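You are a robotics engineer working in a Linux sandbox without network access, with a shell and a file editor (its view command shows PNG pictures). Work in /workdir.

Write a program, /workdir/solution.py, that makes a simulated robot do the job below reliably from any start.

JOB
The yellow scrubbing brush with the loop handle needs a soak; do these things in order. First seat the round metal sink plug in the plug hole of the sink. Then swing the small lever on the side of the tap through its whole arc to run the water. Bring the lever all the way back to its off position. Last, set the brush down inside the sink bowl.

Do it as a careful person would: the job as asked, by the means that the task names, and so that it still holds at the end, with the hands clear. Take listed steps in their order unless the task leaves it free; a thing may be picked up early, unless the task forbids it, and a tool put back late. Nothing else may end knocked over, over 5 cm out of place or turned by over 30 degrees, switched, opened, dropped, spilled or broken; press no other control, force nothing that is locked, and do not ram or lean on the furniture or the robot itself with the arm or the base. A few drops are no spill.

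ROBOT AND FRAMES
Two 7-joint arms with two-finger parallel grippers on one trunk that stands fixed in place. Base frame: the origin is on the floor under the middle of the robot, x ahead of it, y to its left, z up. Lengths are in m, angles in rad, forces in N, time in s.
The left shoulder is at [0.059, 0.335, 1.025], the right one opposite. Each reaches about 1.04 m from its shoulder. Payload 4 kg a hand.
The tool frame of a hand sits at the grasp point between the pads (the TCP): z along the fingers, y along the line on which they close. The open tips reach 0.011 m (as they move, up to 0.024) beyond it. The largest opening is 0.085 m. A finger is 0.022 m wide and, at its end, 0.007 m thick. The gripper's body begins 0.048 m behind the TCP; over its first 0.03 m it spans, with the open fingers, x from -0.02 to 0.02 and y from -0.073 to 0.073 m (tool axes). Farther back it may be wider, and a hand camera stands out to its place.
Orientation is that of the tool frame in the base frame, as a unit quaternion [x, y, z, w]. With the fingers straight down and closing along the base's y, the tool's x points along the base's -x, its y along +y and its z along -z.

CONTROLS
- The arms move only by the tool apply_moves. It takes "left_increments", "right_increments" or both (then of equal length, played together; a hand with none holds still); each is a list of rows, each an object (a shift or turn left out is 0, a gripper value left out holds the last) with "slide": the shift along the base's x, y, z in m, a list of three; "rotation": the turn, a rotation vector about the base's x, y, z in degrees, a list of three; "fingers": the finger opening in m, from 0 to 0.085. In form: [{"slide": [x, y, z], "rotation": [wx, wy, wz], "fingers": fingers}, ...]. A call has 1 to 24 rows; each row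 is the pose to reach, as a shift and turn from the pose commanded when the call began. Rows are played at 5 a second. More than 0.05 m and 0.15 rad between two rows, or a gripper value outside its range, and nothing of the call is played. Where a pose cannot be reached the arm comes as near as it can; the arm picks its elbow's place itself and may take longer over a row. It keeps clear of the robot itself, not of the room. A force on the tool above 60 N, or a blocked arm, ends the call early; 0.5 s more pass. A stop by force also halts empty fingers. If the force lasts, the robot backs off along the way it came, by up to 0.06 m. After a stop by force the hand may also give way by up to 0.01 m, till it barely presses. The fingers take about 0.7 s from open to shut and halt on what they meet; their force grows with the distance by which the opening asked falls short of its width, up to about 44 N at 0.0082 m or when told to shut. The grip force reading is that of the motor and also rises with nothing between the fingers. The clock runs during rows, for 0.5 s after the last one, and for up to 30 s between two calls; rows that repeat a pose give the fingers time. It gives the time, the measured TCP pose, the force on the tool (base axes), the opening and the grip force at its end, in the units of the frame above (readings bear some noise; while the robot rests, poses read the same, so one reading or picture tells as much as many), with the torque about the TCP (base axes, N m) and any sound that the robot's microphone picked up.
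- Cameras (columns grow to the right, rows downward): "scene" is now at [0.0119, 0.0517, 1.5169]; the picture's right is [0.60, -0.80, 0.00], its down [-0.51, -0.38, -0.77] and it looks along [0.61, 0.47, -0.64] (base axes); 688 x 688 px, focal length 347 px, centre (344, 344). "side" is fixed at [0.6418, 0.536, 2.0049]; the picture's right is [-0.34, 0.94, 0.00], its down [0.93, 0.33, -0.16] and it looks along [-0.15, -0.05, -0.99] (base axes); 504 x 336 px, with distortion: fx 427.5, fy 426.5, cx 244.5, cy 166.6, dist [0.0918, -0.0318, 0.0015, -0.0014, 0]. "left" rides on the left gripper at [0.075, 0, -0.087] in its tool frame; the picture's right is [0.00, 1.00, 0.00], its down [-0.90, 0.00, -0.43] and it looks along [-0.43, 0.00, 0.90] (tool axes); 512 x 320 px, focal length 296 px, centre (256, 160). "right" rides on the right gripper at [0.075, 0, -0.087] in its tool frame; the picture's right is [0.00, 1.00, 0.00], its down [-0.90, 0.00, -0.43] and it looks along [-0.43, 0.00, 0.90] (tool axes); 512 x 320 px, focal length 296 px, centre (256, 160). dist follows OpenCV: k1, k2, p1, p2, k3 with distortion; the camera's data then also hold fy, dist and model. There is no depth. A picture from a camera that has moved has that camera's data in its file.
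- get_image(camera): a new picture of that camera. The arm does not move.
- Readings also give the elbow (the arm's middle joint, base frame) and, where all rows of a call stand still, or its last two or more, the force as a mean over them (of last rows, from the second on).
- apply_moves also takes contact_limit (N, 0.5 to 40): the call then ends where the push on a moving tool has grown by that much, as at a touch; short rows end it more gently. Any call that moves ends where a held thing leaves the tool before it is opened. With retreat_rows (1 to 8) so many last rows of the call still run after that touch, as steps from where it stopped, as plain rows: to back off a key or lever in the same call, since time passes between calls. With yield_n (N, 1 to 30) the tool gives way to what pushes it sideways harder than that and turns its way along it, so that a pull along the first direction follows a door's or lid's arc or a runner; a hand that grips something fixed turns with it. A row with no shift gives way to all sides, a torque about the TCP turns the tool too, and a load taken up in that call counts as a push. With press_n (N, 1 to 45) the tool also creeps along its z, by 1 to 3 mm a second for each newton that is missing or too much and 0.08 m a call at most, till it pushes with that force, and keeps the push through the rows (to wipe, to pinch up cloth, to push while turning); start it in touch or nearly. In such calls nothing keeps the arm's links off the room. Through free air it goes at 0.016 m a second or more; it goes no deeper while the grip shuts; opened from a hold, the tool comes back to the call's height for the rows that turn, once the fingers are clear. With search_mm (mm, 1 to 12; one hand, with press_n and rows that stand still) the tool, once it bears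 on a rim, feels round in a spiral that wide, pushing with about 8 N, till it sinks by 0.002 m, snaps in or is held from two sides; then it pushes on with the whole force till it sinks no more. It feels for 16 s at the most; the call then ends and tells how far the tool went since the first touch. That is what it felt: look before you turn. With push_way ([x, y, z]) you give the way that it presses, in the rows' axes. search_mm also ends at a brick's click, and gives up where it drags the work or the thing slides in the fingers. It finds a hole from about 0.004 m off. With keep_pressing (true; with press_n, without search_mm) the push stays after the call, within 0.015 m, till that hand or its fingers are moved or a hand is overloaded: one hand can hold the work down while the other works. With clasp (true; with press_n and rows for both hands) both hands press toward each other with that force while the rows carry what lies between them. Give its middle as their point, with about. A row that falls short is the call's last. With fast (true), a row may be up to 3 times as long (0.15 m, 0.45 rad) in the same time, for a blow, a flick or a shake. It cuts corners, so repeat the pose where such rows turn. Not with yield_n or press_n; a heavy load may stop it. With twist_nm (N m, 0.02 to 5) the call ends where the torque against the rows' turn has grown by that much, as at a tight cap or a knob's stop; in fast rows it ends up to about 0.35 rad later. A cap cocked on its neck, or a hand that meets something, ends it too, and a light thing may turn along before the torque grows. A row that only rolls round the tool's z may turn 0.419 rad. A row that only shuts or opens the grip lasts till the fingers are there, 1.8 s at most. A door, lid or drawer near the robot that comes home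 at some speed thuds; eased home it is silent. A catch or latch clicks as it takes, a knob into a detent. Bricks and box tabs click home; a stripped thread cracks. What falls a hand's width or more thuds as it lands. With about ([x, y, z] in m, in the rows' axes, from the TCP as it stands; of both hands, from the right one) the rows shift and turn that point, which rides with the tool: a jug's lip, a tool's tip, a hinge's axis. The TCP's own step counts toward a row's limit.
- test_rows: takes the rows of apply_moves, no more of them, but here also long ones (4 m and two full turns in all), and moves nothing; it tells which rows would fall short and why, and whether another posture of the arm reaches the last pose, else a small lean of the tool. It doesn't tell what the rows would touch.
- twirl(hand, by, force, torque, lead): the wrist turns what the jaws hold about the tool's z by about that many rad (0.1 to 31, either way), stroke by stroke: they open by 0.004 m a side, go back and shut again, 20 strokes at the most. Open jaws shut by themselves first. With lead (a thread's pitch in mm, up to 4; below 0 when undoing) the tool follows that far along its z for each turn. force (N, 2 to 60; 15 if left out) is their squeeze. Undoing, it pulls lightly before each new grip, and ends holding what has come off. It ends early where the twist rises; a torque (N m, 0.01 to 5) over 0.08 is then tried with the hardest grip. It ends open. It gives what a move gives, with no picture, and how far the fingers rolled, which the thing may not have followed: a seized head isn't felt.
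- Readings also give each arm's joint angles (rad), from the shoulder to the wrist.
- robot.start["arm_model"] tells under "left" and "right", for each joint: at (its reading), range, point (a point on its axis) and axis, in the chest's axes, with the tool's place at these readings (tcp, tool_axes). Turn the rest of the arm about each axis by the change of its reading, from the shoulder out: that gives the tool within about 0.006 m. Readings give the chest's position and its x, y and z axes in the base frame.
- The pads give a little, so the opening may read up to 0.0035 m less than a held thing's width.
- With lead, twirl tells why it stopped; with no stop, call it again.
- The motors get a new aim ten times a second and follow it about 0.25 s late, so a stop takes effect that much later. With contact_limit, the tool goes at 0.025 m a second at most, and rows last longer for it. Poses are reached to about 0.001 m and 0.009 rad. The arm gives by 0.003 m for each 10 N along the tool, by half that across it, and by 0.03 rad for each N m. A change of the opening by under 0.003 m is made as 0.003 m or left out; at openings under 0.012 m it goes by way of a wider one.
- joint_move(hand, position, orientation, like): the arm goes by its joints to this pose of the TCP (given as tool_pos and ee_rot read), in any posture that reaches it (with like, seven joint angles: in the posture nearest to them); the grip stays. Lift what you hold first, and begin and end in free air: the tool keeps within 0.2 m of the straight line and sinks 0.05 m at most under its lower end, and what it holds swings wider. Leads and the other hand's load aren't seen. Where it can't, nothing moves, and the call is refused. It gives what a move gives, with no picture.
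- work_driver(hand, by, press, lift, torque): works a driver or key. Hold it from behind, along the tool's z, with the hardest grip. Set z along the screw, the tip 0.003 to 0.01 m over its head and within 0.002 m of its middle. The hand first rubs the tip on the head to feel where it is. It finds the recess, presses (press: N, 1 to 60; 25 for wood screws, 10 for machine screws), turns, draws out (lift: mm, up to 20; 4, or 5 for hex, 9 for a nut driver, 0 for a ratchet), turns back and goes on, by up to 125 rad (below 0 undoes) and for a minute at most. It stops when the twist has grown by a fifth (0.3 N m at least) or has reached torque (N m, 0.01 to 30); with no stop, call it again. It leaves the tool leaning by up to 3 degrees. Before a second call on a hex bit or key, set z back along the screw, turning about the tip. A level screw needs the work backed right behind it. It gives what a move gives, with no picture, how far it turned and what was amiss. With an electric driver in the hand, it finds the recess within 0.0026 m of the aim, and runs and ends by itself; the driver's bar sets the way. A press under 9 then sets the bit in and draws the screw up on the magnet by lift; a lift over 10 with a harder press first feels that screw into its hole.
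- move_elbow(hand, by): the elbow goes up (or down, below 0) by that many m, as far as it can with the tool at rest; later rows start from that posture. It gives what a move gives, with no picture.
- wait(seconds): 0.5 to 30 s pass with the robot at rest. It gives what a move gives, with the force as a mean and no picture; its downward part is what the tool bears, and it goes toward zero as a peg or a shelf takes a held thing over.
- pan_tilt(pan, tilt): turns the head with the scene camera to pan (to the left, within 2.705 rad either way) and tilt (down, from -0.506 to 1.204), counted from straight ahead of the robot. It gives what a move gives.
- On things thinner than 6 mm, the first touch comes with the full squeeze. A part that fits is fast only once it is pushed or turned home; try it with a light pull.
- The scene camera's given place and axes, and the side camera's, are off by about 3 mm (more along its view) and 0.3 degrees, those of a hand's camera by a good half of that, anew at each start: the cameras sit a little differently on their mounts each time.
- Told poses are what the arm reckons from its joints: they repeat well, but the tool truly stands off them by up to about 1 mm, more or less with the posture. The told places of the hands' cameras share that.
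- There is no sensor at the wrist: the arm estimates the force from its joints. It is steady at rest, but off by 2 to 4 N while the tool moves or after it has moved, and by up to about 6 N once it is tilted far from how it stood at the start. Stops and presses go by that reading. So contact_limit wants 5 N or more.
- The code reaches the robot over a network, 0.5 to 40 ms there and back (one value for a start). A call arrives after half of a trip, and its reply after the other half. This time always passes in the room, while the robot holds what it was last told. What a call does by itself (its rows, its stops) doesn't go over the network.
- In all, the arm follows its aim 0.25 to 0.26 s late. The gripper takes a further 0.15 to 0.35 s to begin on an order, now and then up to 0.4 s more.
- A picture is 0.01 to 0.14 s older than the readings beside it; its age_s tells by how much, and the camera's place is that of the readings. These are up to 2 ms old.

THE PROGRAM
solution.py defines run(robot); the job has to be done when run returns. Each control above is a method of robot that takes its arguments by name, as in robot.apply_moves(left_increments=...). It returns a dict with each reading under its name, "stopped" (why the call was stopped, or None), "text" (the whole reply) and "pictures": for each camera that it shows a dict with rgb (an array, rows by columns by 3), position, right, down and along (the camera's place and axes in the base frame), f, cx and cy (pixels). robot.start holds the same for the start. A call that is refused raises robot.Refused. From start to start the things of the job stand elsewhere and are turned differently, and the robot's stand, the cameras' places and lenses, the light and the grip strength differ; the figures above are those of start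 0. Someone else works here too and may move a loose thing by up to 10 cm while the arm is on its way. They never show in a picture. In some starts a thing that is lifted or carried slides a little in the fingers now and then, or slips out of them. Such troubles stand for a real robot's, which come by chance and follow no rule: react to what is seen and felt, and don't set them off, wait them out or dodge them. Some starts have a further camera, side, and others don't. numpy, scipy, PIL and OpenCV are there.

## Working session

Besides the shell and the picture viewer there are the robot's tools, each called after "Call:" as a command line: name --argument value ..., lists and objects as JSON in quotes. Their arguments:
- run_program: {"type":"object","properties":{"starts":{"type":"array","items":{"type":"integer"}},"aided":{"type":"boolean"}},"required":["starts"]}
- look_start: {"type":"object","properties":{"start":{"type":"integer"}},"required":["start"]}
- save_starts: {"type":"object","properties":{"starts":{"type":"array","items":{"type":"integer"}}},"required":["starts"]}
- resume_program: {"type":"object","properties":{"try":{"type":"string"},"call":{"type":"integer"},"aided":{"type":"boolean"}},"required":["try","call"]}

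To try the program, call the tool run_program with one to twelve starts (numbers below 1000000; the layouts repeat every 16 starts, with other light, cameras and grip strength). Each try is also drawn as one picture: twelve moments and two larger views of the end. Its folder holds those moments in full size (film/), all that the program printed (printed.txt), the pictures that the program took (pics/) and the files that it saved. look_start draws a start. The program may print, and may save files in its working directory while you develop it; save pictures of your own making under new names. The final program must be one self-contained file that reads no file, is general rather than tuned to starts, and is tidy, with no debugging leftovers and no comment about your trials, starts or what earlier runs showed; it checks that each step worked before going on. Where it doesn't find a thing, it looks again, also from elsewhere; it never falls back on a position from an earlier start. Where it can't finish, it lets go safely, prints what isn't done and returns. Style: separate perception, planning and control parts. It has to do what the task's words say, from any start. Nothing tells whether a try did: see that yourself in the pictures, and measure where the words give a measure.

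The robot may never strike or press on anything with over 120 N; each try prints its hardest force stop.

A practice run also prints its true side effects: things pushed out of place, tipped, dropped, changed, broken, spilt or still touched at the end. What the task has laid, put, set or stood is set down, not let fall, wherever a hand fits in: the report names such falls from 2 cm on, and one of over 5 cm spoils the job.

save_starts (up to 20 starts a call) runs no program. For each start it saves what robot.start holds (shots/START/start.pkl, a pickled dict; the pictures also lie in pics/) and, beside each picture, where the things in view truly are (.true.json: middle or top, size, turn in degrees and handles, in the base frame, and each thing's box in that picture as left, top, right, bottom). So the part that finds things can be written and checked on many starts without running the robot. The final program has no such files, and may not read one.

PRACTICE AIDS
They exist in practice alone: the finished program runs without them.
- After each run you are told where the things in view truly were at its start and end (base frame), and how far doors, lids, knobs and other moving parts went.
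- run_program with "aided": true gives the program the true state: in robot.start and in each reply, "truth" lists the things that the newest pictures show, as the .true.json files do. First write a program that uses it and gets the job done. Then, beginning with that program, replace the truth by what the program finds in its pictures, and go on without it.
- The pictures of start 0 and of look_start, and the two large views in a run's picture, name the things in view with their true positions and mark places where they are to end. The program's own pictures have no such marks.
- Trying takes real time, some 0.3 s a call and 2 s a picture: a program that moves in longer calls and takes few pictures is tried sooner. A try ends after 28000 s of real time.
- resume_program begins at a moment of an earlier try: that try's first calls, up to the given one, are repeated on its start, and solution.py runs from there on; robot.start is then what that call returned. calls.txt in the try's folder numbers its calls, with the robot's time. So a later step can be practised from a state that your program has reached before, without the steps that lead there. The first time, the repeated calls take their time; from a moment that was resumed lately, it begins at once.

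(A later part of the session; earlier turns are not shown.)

```bash
cd /workdir && cat build.sh && wc -l src/* && cat src/1_geometry.py src/2_shapes.py
```

```text
#!/bin/bash
cd /workdir
if [ "$1" = final ]; then cat src/[1-6]_*.py > solution.py; else cat src/[1-6]_*.py src/9_dev.py $2 > solution.py; fi
python3 -c "import ast;ast.parse(open('solution.py').read())"
  112 src/1_geometry.py
  131 src/2_shapes.py
  330 src/3_perception.py
  255 src/4_planning.py
  167 src/5_control.py
  363 src/6_job.py
   40 src/9_dev.py
 1398 total
"""Plug the sink, run the tap, shut it again and set the scrubbing brush in the bowl.

The parts, in order: geometry, the shapes of the things and of the hand, perception, planning,
control, and the job that ties them together. The left arm does the work.
"""
import itertools
from collections import namedtuple

import cv2
import numpy as np
from scipy.spatial.transform import Rotation

# ======================================================================================
# Geometry
# ======================================================================================

X, Y, UP = np.eye(3)
rad = np.radians


class Trouble(Exception):
    """A step could not be carried out."""


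class Pose(namedtuple("Pose", "p R")):
    """A place and an orientation in the base frame."""

    def at(self, local):
        return self.p + np.asarray(local, float) @ self.R.T

    def local(self, points):
        return (np.asarray(points, float) - self.p) @ self.R

    def shifted(self, by):
        return Pose(self.p + by, self.R)

    def backed(self, distance):
        return self.shifted(-distance * self.R[:, 2])

    def times(self, other):
        return Pose(self.at(other.p), self.R @ other.R)

    def inverse(self):
        return Pose(-self.p @ self.R, self.R.T)


def length(v):
    return np.linalg.norm(v, axis=-1)


def unit(v):
    v = np.asarray(v, float)
    return v / np.maximum(length(v), 1e-9)[..., None]


def turn(axis, angle):
    """The rotation matrix, or matrices, about a unit axis."""
    return Rotation.from_rotvec(np.multiply.outer(angle, axis)).as_matrix()


def rotation_vector(matrix):
    return Rotation.from_matrix(matrix).as_rotvec()


def heading(angle):
    return np.stack([np.cos(angle), np.sin(angle), 0 * angle], -1)


def bearing(v):
    return np.arctan2(v[..., 1], v[..., 0])


def axes_from(z, x_hint):
    z = unit(z)
    x = unit(x_hint - z * (x_hint @ z))
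    return np.column_stack([x, np.cross(z, x), z])


def grid(*axes):
    return np.stack(np.meshgrid(*axes, indexing="ij"), -1).reshape(-1, len(axes))


def polyline(corners, spacing):
    """Evenly spaced points along a chain of corners, and the chain's direction at each."""
    corners = np.asarray(corners, float)
    steps = np.diff(corners, axis=0)
    run = np.concatenate([[0], np.cumsum(length(steps))])
    count = max(1, round(run[-1] / spacing))
    where = (np.arange(count) + 0.5) * run[-1] / count
    piece = np.searchsorted(run, where) - 1
    tangents = unit(steps[piece])
    return corners[piece] + tangents * (where - run[piece])[:, None], tangents


def climb(score, start, steps, rounds=4):
    """Pattern search for the nearest peak; score takes a batch of parameter rows."""
    best, steps = np.array(start, float), np.array(steps, float)
    free = np.eye(len(best))[steps > 0]
    pairs = [a + s * b for a, b in itertools.combinations(free, 2) for s in (1, -1)]
    moves = np.array(list(free) + pairs)
    moves = np.vstack([np.zeros(len(best)), moves, -moves])
    for _ in range(rounds):
        for _ in range(12):
            values = score(best + moves * steps)
            winner = int(np.argmax(values))
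            if winner == 0:
                break
            best += moves[winner] * steps
        steps /= 2
    return best, float(values[winner])


# ======================================================================================
# Shapes. Sizes only: where the things stand is found in the pictures.
# ======================================================================================

# An outline is a set of points with a direction each. A point with a radius lies on the axis
# of a round part and stands for the silhouette that far to one side of it.
Outline = namedtuple("Outline", "points tangents radii")


def joined(*outlines):
    return Outline(*(np.concatenate(column) for column in zip(*outlines)))


def edge(corners, spacing):
    points, tangents = polyline(corners, spacing)
    return Outline(points, tangents, np.zeros(len(points)))


def tube(corners, radius, spacing):
    points, tangents, ones = edge(corners, spacing)
    return joined(*(Outline(points, tangents, ones + side * radius) for side in (1, -1)))


def ring(radius, height, count):
    around = np.arange(count) * 2 * np.pi / count
    return Outline(radius * heading(around) + height * UP, heading(around + np.pi / 2), np.zeros(count))


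def ball(centre, radius, count):
    _, tangents, zeros = ring(radius, 0, count)
    return Outline(np.tile(centre, (count, 1)), tangents, zeros + radius)


def rounded_box(half_width, front, back, corner, height):
    """The corners of a closed rounded rectangle, beginning at its front right."""
    centres = [(half_width - corner, front + corner), (half_width - corner, back - corner),
               (corner - half_width, back - corner), (corner - half_width, front + corner)]
    arcs = [np.array([x, y, height]) + corner * heading(rad(np.linspace(-90, 0, 5) + 90 * i))
            for i, (x, y) in enumerate(centres)]
    return np.vstack(arcs + [arcs[0][:1]])


# The sink's frame: origin in the middle of the plug hole, x to the right, y towards the wall.
USUAL_WORKTOP_HEIGHT = 0.9
BOWL_DEPTH = 0.170
BOWL_HALF_WIDTH, BOWL_FRONT, BOWL_BACK, BOWL_CORNER = 0.217, -0.204, 0.142, 0.04
WORKTOP_FRONT, WALL = -0.345, 0.275
SINK_OUTLINE = joined(
    edge(rounded_box(0.268, -0.254, 0.250, 0.02, BOWL_DEPTH + 0.001), 0.025),
    edge(rounded_box(0.230, -0.218, 0.150, 0.04, BOWL_DEPTH + 0.003), 0.02),
    edge(rounded_box(0.218, BOWL_FRONT, 0.143, 0.035, 0.002)[4:16], 0.025))
DRAIN_OUTLINE = joined(ring(0.046, 0.002, 40), ring(0.031, 0.001, 40), ring(0.0205, 0.001, 24))
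FLANGE_OUTLINE = ring(0.046, 0.002, 60)

# The tap's frame: origin where its upright axis meets the lever's axis, axes as the sink's.
TAP_ON_SINK = np.array([0, 0.205, 0.222])
TAP_OUTLINE = joined(
    tube([[0, 0, -0.038], [0, 0, 0.022]], 0.0195, 0.006),
    tube([[0, 0, 0.042], [0, 0, 0.19]], 0.011, 0.008),
    tube([[0.024, 0, 0], [0.066, 0, 0]], 0.0165, 0.005),
    ring(0.025, -0.046, 16))
SPOUT_AXIS = np.array([[0, 0.095 * (np.cos(a) - 1), 0.205 + 0.095 * np.sin(a)]
                       for a in rad(np.linspace(0, 180, 13))] + [[0, -0.19, 0.15]])
SPOUT_OUTLINE = tube(SPOUT_AXIS, 0.011, 0.01)
LEVER_FOOT, LEVER_TIP = np.array([0.0585, 0, 0.018]), np.array([0.066, 0, 0.102])
LEVER_GRIP = np.array([0.0645, 0, 0.085])
LEVER_OUTLINE = tube([LEVER_FOOT, LEVER_TIP], 0.0046, 0.003)

# The plug's frame: origin in the middle of its underside.
PLUG_RADIUS = 0.034
KNOB = np.array([0, 0, 0.022])
PLUG_RIM = ring(PLUG_RADIUS, 0.002, 48)
PLUG_OUTLINE = joined(PLUG_RIM, ring(0.0275, 0.0055, 24), ball(KNOB, 0.0095, 16))

# The brush's frame: origin under its middle, x towards its nose.
BRUSH_PLAN = np.array([[-0.078, 0.016], [-0.072, 0.023], [0.036, 0.030], [0.052, 0.027],
                       [0.078, 0.007], [0.081, 0.0]])
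BRUSH_HANDLE = np.array([[-0.056, 0, 0.040], [-0.057, 0, 0.063], [-0.046, 0, 0.0735],
                         [0.026, 0, 0.0735], [0.041, 0, 0.063], [0.048, 0, 0.040]])
HANDLE_RADII = np.array([0.011, 0.0135, 0.011])
BRUSH_GRIP = np.array([-0.006, 0, 0.0735])
BRUSH_MIDDLE = np.array([0, 0, 0.045])
BRUSH_LYING = rad(108)


def brush_parts():
    """The corners of the convex parts that make up the yellow body."""
    plate = np.array([[x, side * y, z] for x, y in BRUSH_PLAN for side in (1, -1) for z in (0.022, 0.037)])
    section = HANDLE_RADII * unit([c for c in itertools.product((-1, 0, 1), repeat=3) if any(c)])
    return [plate] + [np.vstack([a + section, b + section]) for a, b in zip(BRUSH_HANDLE, BRUSH_HANDLE[1:])]


BRUSH_PARTS = brush_parts()
BRUSH_CORNERS = np.vstack(BRUSH_PARTS + [BRUSH_PARTS[0] * [1, 1, 0]])

# Bodies for clearance: rows of x, y, z, radius.
PLUG_BODY = np.array([[*(0.026 * heading(a) + 0.008 * UP), 0.008] for a in rad(np.arange(0, 360, 45))]
                     + [[*KNOB, 0.01]])
BRUSH_BODY = np.array([[x, y, z, 0.018] for x in np.linspace(-0.063, 0.063, 6) for y in (-0.013, 0.013)
                       for z in (0.018, 0.03)] + [[x, 0, 0.07, 0.015] for x in np.linspace(-0.055, 0.04, 6)])

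UPPER_ARM, FOREARM, WRIST_TO_TCP = 0.421, 0.314, 0.31
HAND_CAMERA, HAND_CAMERA_SLANT = np.array([0.075, 0, -0.087]), np.arcsin(0.43)


def finger_body(opening):
    pad = opening / 2 + 0.006
    tip = 0.0235 - 0.0125 * (opening / 0.085) ** 2
    return np.array([[x, side * y, z, r] for side in (1, -1) for x, y, z, r in (
        (0.005, pad, tip - 0.006, 0.007), (-0.005, pad, tip - 0.006, 0.007), (0, pad + 0.002, tip - 0.02, 0.012),
        (0, pad + 0.004, tip - 0.034, 0.014), (0, pad + 0.01, tip - 0.05, 0.02),
        (0, 0.035 + opening / 5, -0.058, 0.023))])


def hand_body(opening):
    return np.vstack([finger_body(opening), [
        [0, 0, -0.09, 0.044], [0, 0, -0.135, 0.047], [0, 0, -0.18, 0.048], [0, 0, -0.225, 0.048],
        [0, 0, -0.265, 0.058], [0, 0, -0.31, 0.068], [0.08, 0, -0.098, 0.035], [0.05, 0, -0.115, 0.025],
        [0.06, 0.026, -0.163, 0.03], [0.06, -0.026, -0.163, 0.03]]])


def arm_body(shoulder, elbow, wrist):
    share = np.linspace(0, 1, 6)[:, None]
    centres = np.vstack([shoulder + (elbow - shoulder) * share[2:], elbow + (wrist - elbow) * share[1:-1]])
    return np.column_stack([centres, np.full(len(centres), 0.065)])


def placed(body, pose):
    return np.column_stack([pose.at(body[:, :3]), body[:, 3]])
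```

```bash
cd /workdir && cat src/3_perception.py
```

```text
# ======================================================================================
# Perception
# ======================================================================================

class Picture:
    """One camera picture, with the parts that the robot's own body hides marked as unseen."""

    def __init__(self, shot, own_body=()):
        self.rgb = np.ascontiguousarray(shot["rgb"], np.uint8)
        self.camera = Pose(np.array(shot["position"], float),
                           np.column_stack([shot["right"], shot["down"], shot["along"]]))
        self.focal = float(shot["f"])
        self.centre = np.array([shot["cx"], shot["cy"]], float) - 0.5
        self.seen = np.zeros(self.rgb.shape[:2], np.uint8)
        self.seen[2:-2, 2:-2] = 1
        self._hide(own_body)
        self._edges = {}
        self._yellow = None

    def _hide(self, spheres):
        rows, columns = np.indices(self.seen.shape)
        rays = self.rays(np.stack([columns, rows], -1)).astype(np.float32)
        for *centre, radius in spheres:
            towards = centre - self.camera.p
            if length(towards) > 1.2 * radius:
                self.seen[rays @ towards.astype(np.float32) > np.sqrt(towards @ towards - radius ** 2)] = 0

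    def project(self, points):
        local = self.camera.local(points)
        return self.centre + self.focal * local[..., :2] / np.maximum(local[..., 2:], 1e-3)

    def rays(self, pixels):
        flat = (np.asarray(pixels, float) - self.centre) / self.focal
        return unit(np.concatenate([flat, np.ones_like(flat[..., :1])], -1) @ self.camera.R.T)

    def on_level(self, pixels, height):
        """Where the rays through these pixels meet a level plane."""
        rays = self.rays(pixels)
        return self.camera.p + rays * (height - self.camera.p[2]) / np.minimum(rays[..., 2:], -1e-3)

    def pixel_size(self, point):
        return length(point - self.camera.p) / self.focal

    @staticmethod
    def read(image, pixels):
        """An image's values at these pixels, zero outside of it."""
        flat = np.clip(pixels, -1e4, 1e4).astype(np.float32).reshape(-1, 2)
        padded = np.pad(flat, ((0, -len(flat) % 512), (0, 0))).reshape(-1, 512, 2)
        values = cv2.remap(image, padded, None, cv2.INTER_LINEAR).reshape((-1,) + image.shape[2:])
        return values[:len(flat)].reshape(pixels.shape[:-1] + image.shape[2:])

    def sees(self, points):
        return self.read(self.seen, self.project(points)) > 0

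    def edges(self, blur):
        """Per pixel: the edge direction as a doubled angle, weighted by clarity, and whether it is seen."""
        if 0 not in self._edges:
            grey = cv2.GaussianBlur(self.rgb.mean(2, dtype=np.float32), (0, 0), 0.7)
            gx, gy = cv2.Sobel(grey, -1, 1, 0) / 8, cv2.Sobel(grey, -1, 0, 1) / 8
            energy = gx * gx + gy * gy
            grain = max(1.5, 6 * np.percentile(energy, 50))
            weight = self.seen / (0.5 * energy + 0.5 * cv2.GaussianBlur(energy, (0, 0), 2.5) + grain)
            self._edges[0] = np.dstack([(gx * gx - gy * gy) * weight, 2 * gx * gy * weight]).astype(np.float32)
        if blur not in self._edges:
            self._edges[blur] = cv2.GaussianBlur(self._edges[0], (0, 0), blur)
        return np.dstack([self._edges[blur], self.seen])

    def yellow(self):
        """Per pixel: how surely it has the brush's strong yellow, from 0 to 1."""
        if self._yellow is None:
            rgb = cv2.GaussianBlur(self.rgb.astype(np.float32), (0, 0), 0.7)
            low, high = rgb.min(2), rgb.max(2)
            pale = (low > 0.62 * high) & (high > 70) & (high < 250) & (self.seen > 0)
            if pale.sum() > 500:
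                white = np.median(rgb[pale] / high[pale, None], 0)
                rgb = rgb / white
            red, green, blue = np.moveaxis(rgb + 4, 2, 0)
            strength = np.clip(((red - blue) / red - 0.42) / 0.16, 0, 1)
            hue = (green - blue) / np.maximum(red - blue, 1)
            self._yellow = (strength * np.clip((0.36 - np.abs(hue - 0.76)) / 0.1, 0, 1)
                            * np.clip((red - 25) / 20, 0, 1)).astype(np.float32)
        return self._yellow


def outline_match(pictures, outline, places, turns, blur):
    """How well the pictures' edges follow an outline, for a batch of poses: near 0 by chance, about 1 at best."""
    points = places[:, None] + outline.points @ np.swapaxes(turns, -1, -2)
    tangents = np.broadcast_to(outline.tangents @ np.swapaxes(turns, -1, -2), points.shape)
    total, count = 0, 0
    for picture in pictures:
        contour = points
        if outline.radii.any():
            contour = points + outline.radii[:, None] * unit(np.cross(tangents, points - picture.camera.p))
        pixels = picture.project(contour)
        dx, dy = np.moveaxis(unit(picture.project(contour + 1e-3 * tangents) - pixels), -1, 0)
        a, b, seen = np.moveaxis(picture.read(picture.edges(blur), pixels), -1, 0)
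        total = total + (seen * (a * (dy * dy - dx * dx) - 2 * b * dx * dy)).sum(-1)
        count = count + seen.sum(-1)
    return total / np.maximum(count, 0.5 * len(pictures) * len(outline.points))


def pose_rows(rows):
    """Places and orientations from rows of x, y, z, yaw, pitch, roll."""
    return rows[:, :3], Rotation.from_euler("ZYX", rows[:, 3:6]).as_matrix()


def row_of(pose):
    return np.concatenate([pose.p, Rotation.from_matrix(pose.R).as_euler("ZYX")])


def pose_of(row):
    places, turns = pose_rows(np.array([row]))
    return Pose(places[0], turns[0])


def fit_outline(pictures, outline, pose, free, blurs=(3, 1.5, 0.7)):
    """Move a pose till the outline lies on the edges; free holds 1 for each of x, y, z, yaw, pitch, roll that may change."""
    row = row_of(pose)
    pixel = min(picture.pixel_size(pose.p) for picture in pictures)
    size = length(outline.points).max()
    scale = np.array(free) * pixel * np.array([1, 1, 1, 1 / size, 1 / size, 1 / size])
    for blur in blurs:
        row, match = climb(lambda rows: outline_match(pictures, outline, *pose_rows(rows), blur),
                           row, scale * blur, rounds=3)
    return pose_of(row), match


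def best_places(pictures, outline, places, orientation, blur, count, apart):
    """The few distinct places among many at which an outline matches best."""
    values = np.concatenate([outline_match(pictures, outline, places[i:i + 2000], orientation, blur)
                             for i in range(0, len(places), 2000)] or [np.zeros(0)])
    found = []
    while len(found) < count and len(values) and values.max() > 0:
        found.append(places[np.argmax(values)])
        values[length(places - found[-1]) < apart] = 0
    return found


def level_patch(centre, reach, spacing):
    side = np.arange(-reach, reach + 1e-6, spacing)
    return centre + grid(side, side, [0.0])


def room_direction(picture, height):
    """The direction, within a quarter turn, in which the long level edges of the room run."""
    lines = cv2.createLineSegmentDetector().detect(cv2.cvtColor(picture.rgb, cv2.COLOR_RGB2GRAY))[0]
    if lines is None:
        return 0.0
    pixels = lines.reshape(-1, 2, 2)
    ends = picture.on_level(pixels, height)
    near = (length(ends - picture.camera.p).max(1) < 1.6) & picture.sees(ends.mean(1))
    weights = near * length(pixels[:, 1] - pixels[:, 0])
    angles = rad(np.arange(0, 90, 0.5))
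    votes = np.exp(60 * (np.cos(4 * (bearing(ends[:, 1] - ends[:, 0]) - angles[:, None])) - 1)) @ weights
    return angles[np.argmax(votes)]


WHOLE_SINK = joined(SINK_OUTLINE, ring(0.046, 0.002, 16), ring(0.031, 0.001, 16),
                    TAP_OUTLINE._replace(points=TAP_OUTLINE.points + TAP_ON_SINK))


def find_sink(picture):
    """The sink's pose from one overview picture, or None."""
    square = room_direction(picture, USUAL_WORKTOP_HEIGHT)
    places = level_patch((USUAL_WORKTOP_HEIGHT - BOWL_DEPTH) * UP, 1.3, 0.012)
    places = places[(length(places[:, :2]) > 0.4) & (length(places[:, :2]) < 1.3) & picture.sees(places)]
    fits = []
    for yaw in square + rad([0, 90, 180, 270]):
        orientation = turn(UP, yaw)
        facing = places[unit(places * [1, 1, 0]) @ orientation[:, 1] > 0.5]
        for place in best_places([picture], SINK_OUTLINE, facing, orientation, 3, 3, 0.04):
            fits.append(fit_outline([picture], WHOLE_SINK, Pose(place, orientation), (1, 1, 1, 1, 0, 0)))
    pose, match = max(fits, key=lambda fit: fit[1], default=(None, 0))
    return pose, match


def refine_sink(pictures, sink):
    return fit_outline(pictures, WHOLE_SINK, sink, (1, 1, 1, 1, 0, 0), (6, 3, 1.5, 0.7))


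def find_drain(pictures, near):
    """The open plug hole's pose close to where it is expected."""
    places = best_places(pictures, DRAIN_OUTLINE, level_patch(near.p, 0.016, 0.001), near.R, 1.5, 3, 0.003)
    fits = [fit_outline(pictures, DRAIN_OUTLINE, Pose(place, near.R), (1, 1, 1, 0, 0, 0), (1.5, 0.7))
            for place in places]
    return max(fits, key=lambda fit: fit[1], default=(None, 0))


def find_tap(pictures, near):
    """The tap's pose close to where the sink's pose puts it."""
    places = best_places(pictures, TAP_OUTLINE, level_patch(near.p, 0.012, 0.001), near.R, 1.5, 3, 0.003)
    fits = [fit_outline(pictures, TAP_OUTLINE, Pose(place, near.R), (1, 1, 0, 0, 0, 0), (1.5, 0.7))
            for place in places]
    return max(fits, key=lambda fit: fit[1], default=(None, 0))


def find_swing(pictures, outline, tap, axis, angles):
    """The angle by which a part of the tap stands turned about one of the tap's axes."""
    values = outline_match(pictures, outline, np.tile(tap.p, (len(angles), 1)), tap.R @ turn(axis, angles), 1)
    return angles[np.argmax(values)], values.max()


def find_spout(pictures, tap):
    return find_swing(pictures, SPOUT_OUTLINE, tap, UP, rad(np.arange(-80, 80, 0.5)))


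def find_lever(pictures, tap):
    return find_swing(pictures, LEVER_OUTLINE, tap, X, rad(np.arange(-15, 75, 0.25)))


def bowl_margin(local):
    """How far points of the sink's frame lie inside the bowl's walls; below 0 outside."""
    half = np.array([BOWL_HALF_WIDTH, (BOWL_BACK - BOWL_FRONT) / 2]) - BOWL_CORNER
    beyond = np.abs(local[..., :2] - [0, (BOWL_BACK + BOWL_FRONT) / 2]) - half
    return BOWL_CORNER - length(np.maximum(beyond, 0)) - np.minimum(beyond.max(-1), 0)


def resting_places(picture, sink, stride, above=0.0):
    """Per surface, the worktop and the bowl's floor: the pixels that show it, and the places under them."""
    rows, columns = picture.seen.shape
    pixels = grid(np.arange(0, columns, stride), np.arange(0, rows, stride))
    pixels = pixels[picture.seen[pixels[:, 1], pixels[:, 0]] > 0]
    for level in (BOWL_DEPTH, 0.0):
        places = picture.on_level(pixels, sink.p[2] + level + above) - above * UP
        local = sink.local(places)
        on_worktop = (local[:, 1] > WORKTOP_FRONT) & (local[:, 1] < WALL) & (length(places[:, :2]) < 1.15)
        valid = on_worktop & (bowl_margin(local) < 0) if level else bowl_margin(local) > 0.015
        yield pixels[valid], places[valid]


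def plug_likeness(picture, pose):
    """The plug's outline should match, with no yellow on it and no second ring around it."""
    match, second_ring = (outline_match([picture], outline, pose.p[None], pose.R, 1)[0]
                          for outline in (PLUG_OUTLINE, FLANGE_OUTLINE))
    yellow = picture.read(picture.yellow(), picture.project(pose.at(0.8 * PLUG_RIM.points))).mean()
    return match - max(0, second_ring) - yellow


def find_plugs(picture, sink):
    """Poses at which the plug may lie, each with its likeness, the best first."""
    fine = picture.pixel_size(sink.p) > 0.0018
    fits = []
    for _, places in resting_places(picture, sink, 2 if fine else 3):
        for place in best_places([picture], PLUG_OUTLINE, places, np.eye(3), 1.5 if fine else 3, 6, 0.012):
            pose, _ = fit_outline([picture], PLUG_OUTLINE, Pose(place, np.eye(3)), (1, 1, 0, 0, 0, 0))
            fits.append((pose, plug_likeness(picture, pose)))
    return sorted(fits, key=lambda fit: -fit[1])


def track_plug(pictures, near, reach=0.008):
    """The plug's pose close to where it is expected, lying or in the hand."""
    places = best_places(pictures, PLUG_OUTLINE, level_patch(near.p, reach, 0.001), near.R, 3, 3, 0.003)
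    fits = [fit_outline(pictures, PLUG_OUTLINE, Pose(place, near.R), (1, 1, 1, 0, 0, 0)) for place in places]
    return max(fits, key=lambda fit: fit[1], default=(None, 0))


def brush_match(picture, pose):
    """The share of yellow within the brush's silhouette, less that in a band around it."""
    if picture.camera.local(pose.at(BRUSH_GRIP))[2] < 0.06:
        return 0.0
    hulls = [picture.project(pose.at(part)) for part in BRUSH_PARTS]
    band = int(np.clip(0.01 / picture.pixel_size(pose.p), 3, 16))
    corners = np.vstack(hulls)
    left, top = np.maximum(corners.min(0) - band, 0).astype(int)
    right, bottom = np.minimum(corners.max(0) + band + 2, picture.seen.shape[::-1]).astype(int)
    if right - left < 4 or bottom - top < 4:
        return 0.0
    inside = np.zeros((bottom - top, right - left), np.uint8)
    for hull in hulls:
        cv2.fillConvexPoly(inside, cv2.convexHull(np.int32((hull - [left, top]) * 16)), 1, cv2.LINE_8, 4)
    around = cv2.dilate(inside, np.ones((2 * band + 1, 2 * band + 1), np.uint8)) - inside
    seen, yellow = picture.seen[top:bottom, left:right], picture.yellow()[top:bottom, left:right]
    whole = cv2.contourArea(cv2.convexHull(np.float32(corners)))
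    shown = min(1, cv2.countNonZero(inside & seen) / (0.4 * whole))
    return shown * (cv2.mean(yellow, inside & seen)[0] - cv2.mean(yellow, around & seen)[0])


def resting_brush(x, y, yaw, roll, level):
    """The brush's pose with the middle of its body over x, y and its lowest point on a level."""
    orientation = turn(UP, yaw) @ turn(X, roll)
    place = np.array([x, y, 0]) - orientation @ BRUSH_MIDDLE
    place[2] = level - (BRUSH_CORNERS @ orientation[2]).min()
    return Pose(place, orientation)


def fit_resting_brush(pictures, x, y, yaw, roll, level):
    def score(rows):
        poses = [resting_brush(*row, level) for row in rows]
        return [np.mean([brush_match(picture, pose) for picture in pictures]) for pose in poses]

    row, match = climb(score, (x, y, yaw, roll), (0.008, 0.008, 0.12, 0.12 if roll else 0), rounds=4)
    return resting_brush(*row, level), match - (0.04 if roll else 0)


def find_brushes(picture, sink):
    """Poses in which the brush may stand or lie, each with its match, the best first."""
    guesses = []
    for pixels, places in resting_places(picture, sink, 3, above=BRUSH_MIDDLE[2]):
        if not len(places):
            continue
        width = np.clip(0.02 / picture.pixel_size(places[len(places) // 2]), 4, 25)
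        values = picture.read(cv2.GaussianBlur(picture.yellow() * picture.seen, (0, 0), width), pixels)
        for _ in range(4):
            if values.max() < 0.2:
                break
            x, y, level = place = places[np.argmax(values)]
            values[length(places - place) < 0.045] = 0
            for yaw, roll in itertools.product(rad(np.arange(0, 360, 20)), (0, BRUSH_LYING, -BRUSH_LYING)):
                guesses.append((brush_match(picture, resting_brush(x, y, yaw, roll, level)), x, y, yaw, roll, level))
    guesses.sort(reverse=True)
    standing = [guess for guess in guesses if not guess[4]][:3]
    standing += [(m, x, y, yaw + np.pi, roll, level) for m, x, y, yaw, roll, level in standing[:1]]
    lying = [guess for guess in guesses if guess[4]][:3]
    return sorted((fit_resting_brush([picture], *guess[1:]) for guess in standing + lying), key=lambda fit: -fit[1])


def track_brush(pictures, near):
    """The brush's pose close to where it is expected, in any attitude."""
    def pose_from(row):
        orientation = near.R @ Rotation.from_rotvec(row[3:]).as_matrix()
        return Pose(near.at(BRUSH_GRIP + row[:3]) - orientation @ BRUSH_GRIP, orientation)

    def score(rows):
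        return [np.mean([brush_match(picture, pose_from(row)) for picture in pictures])
                - 0.5 * length(row[:3]) - 0.02 * length(row[3:]) for row in rows]

    row, match = climb(score, np.zeros(6), [0.004] * 3 + [0.08] * 3, rounds=3)
    return pose_from(row), match
```

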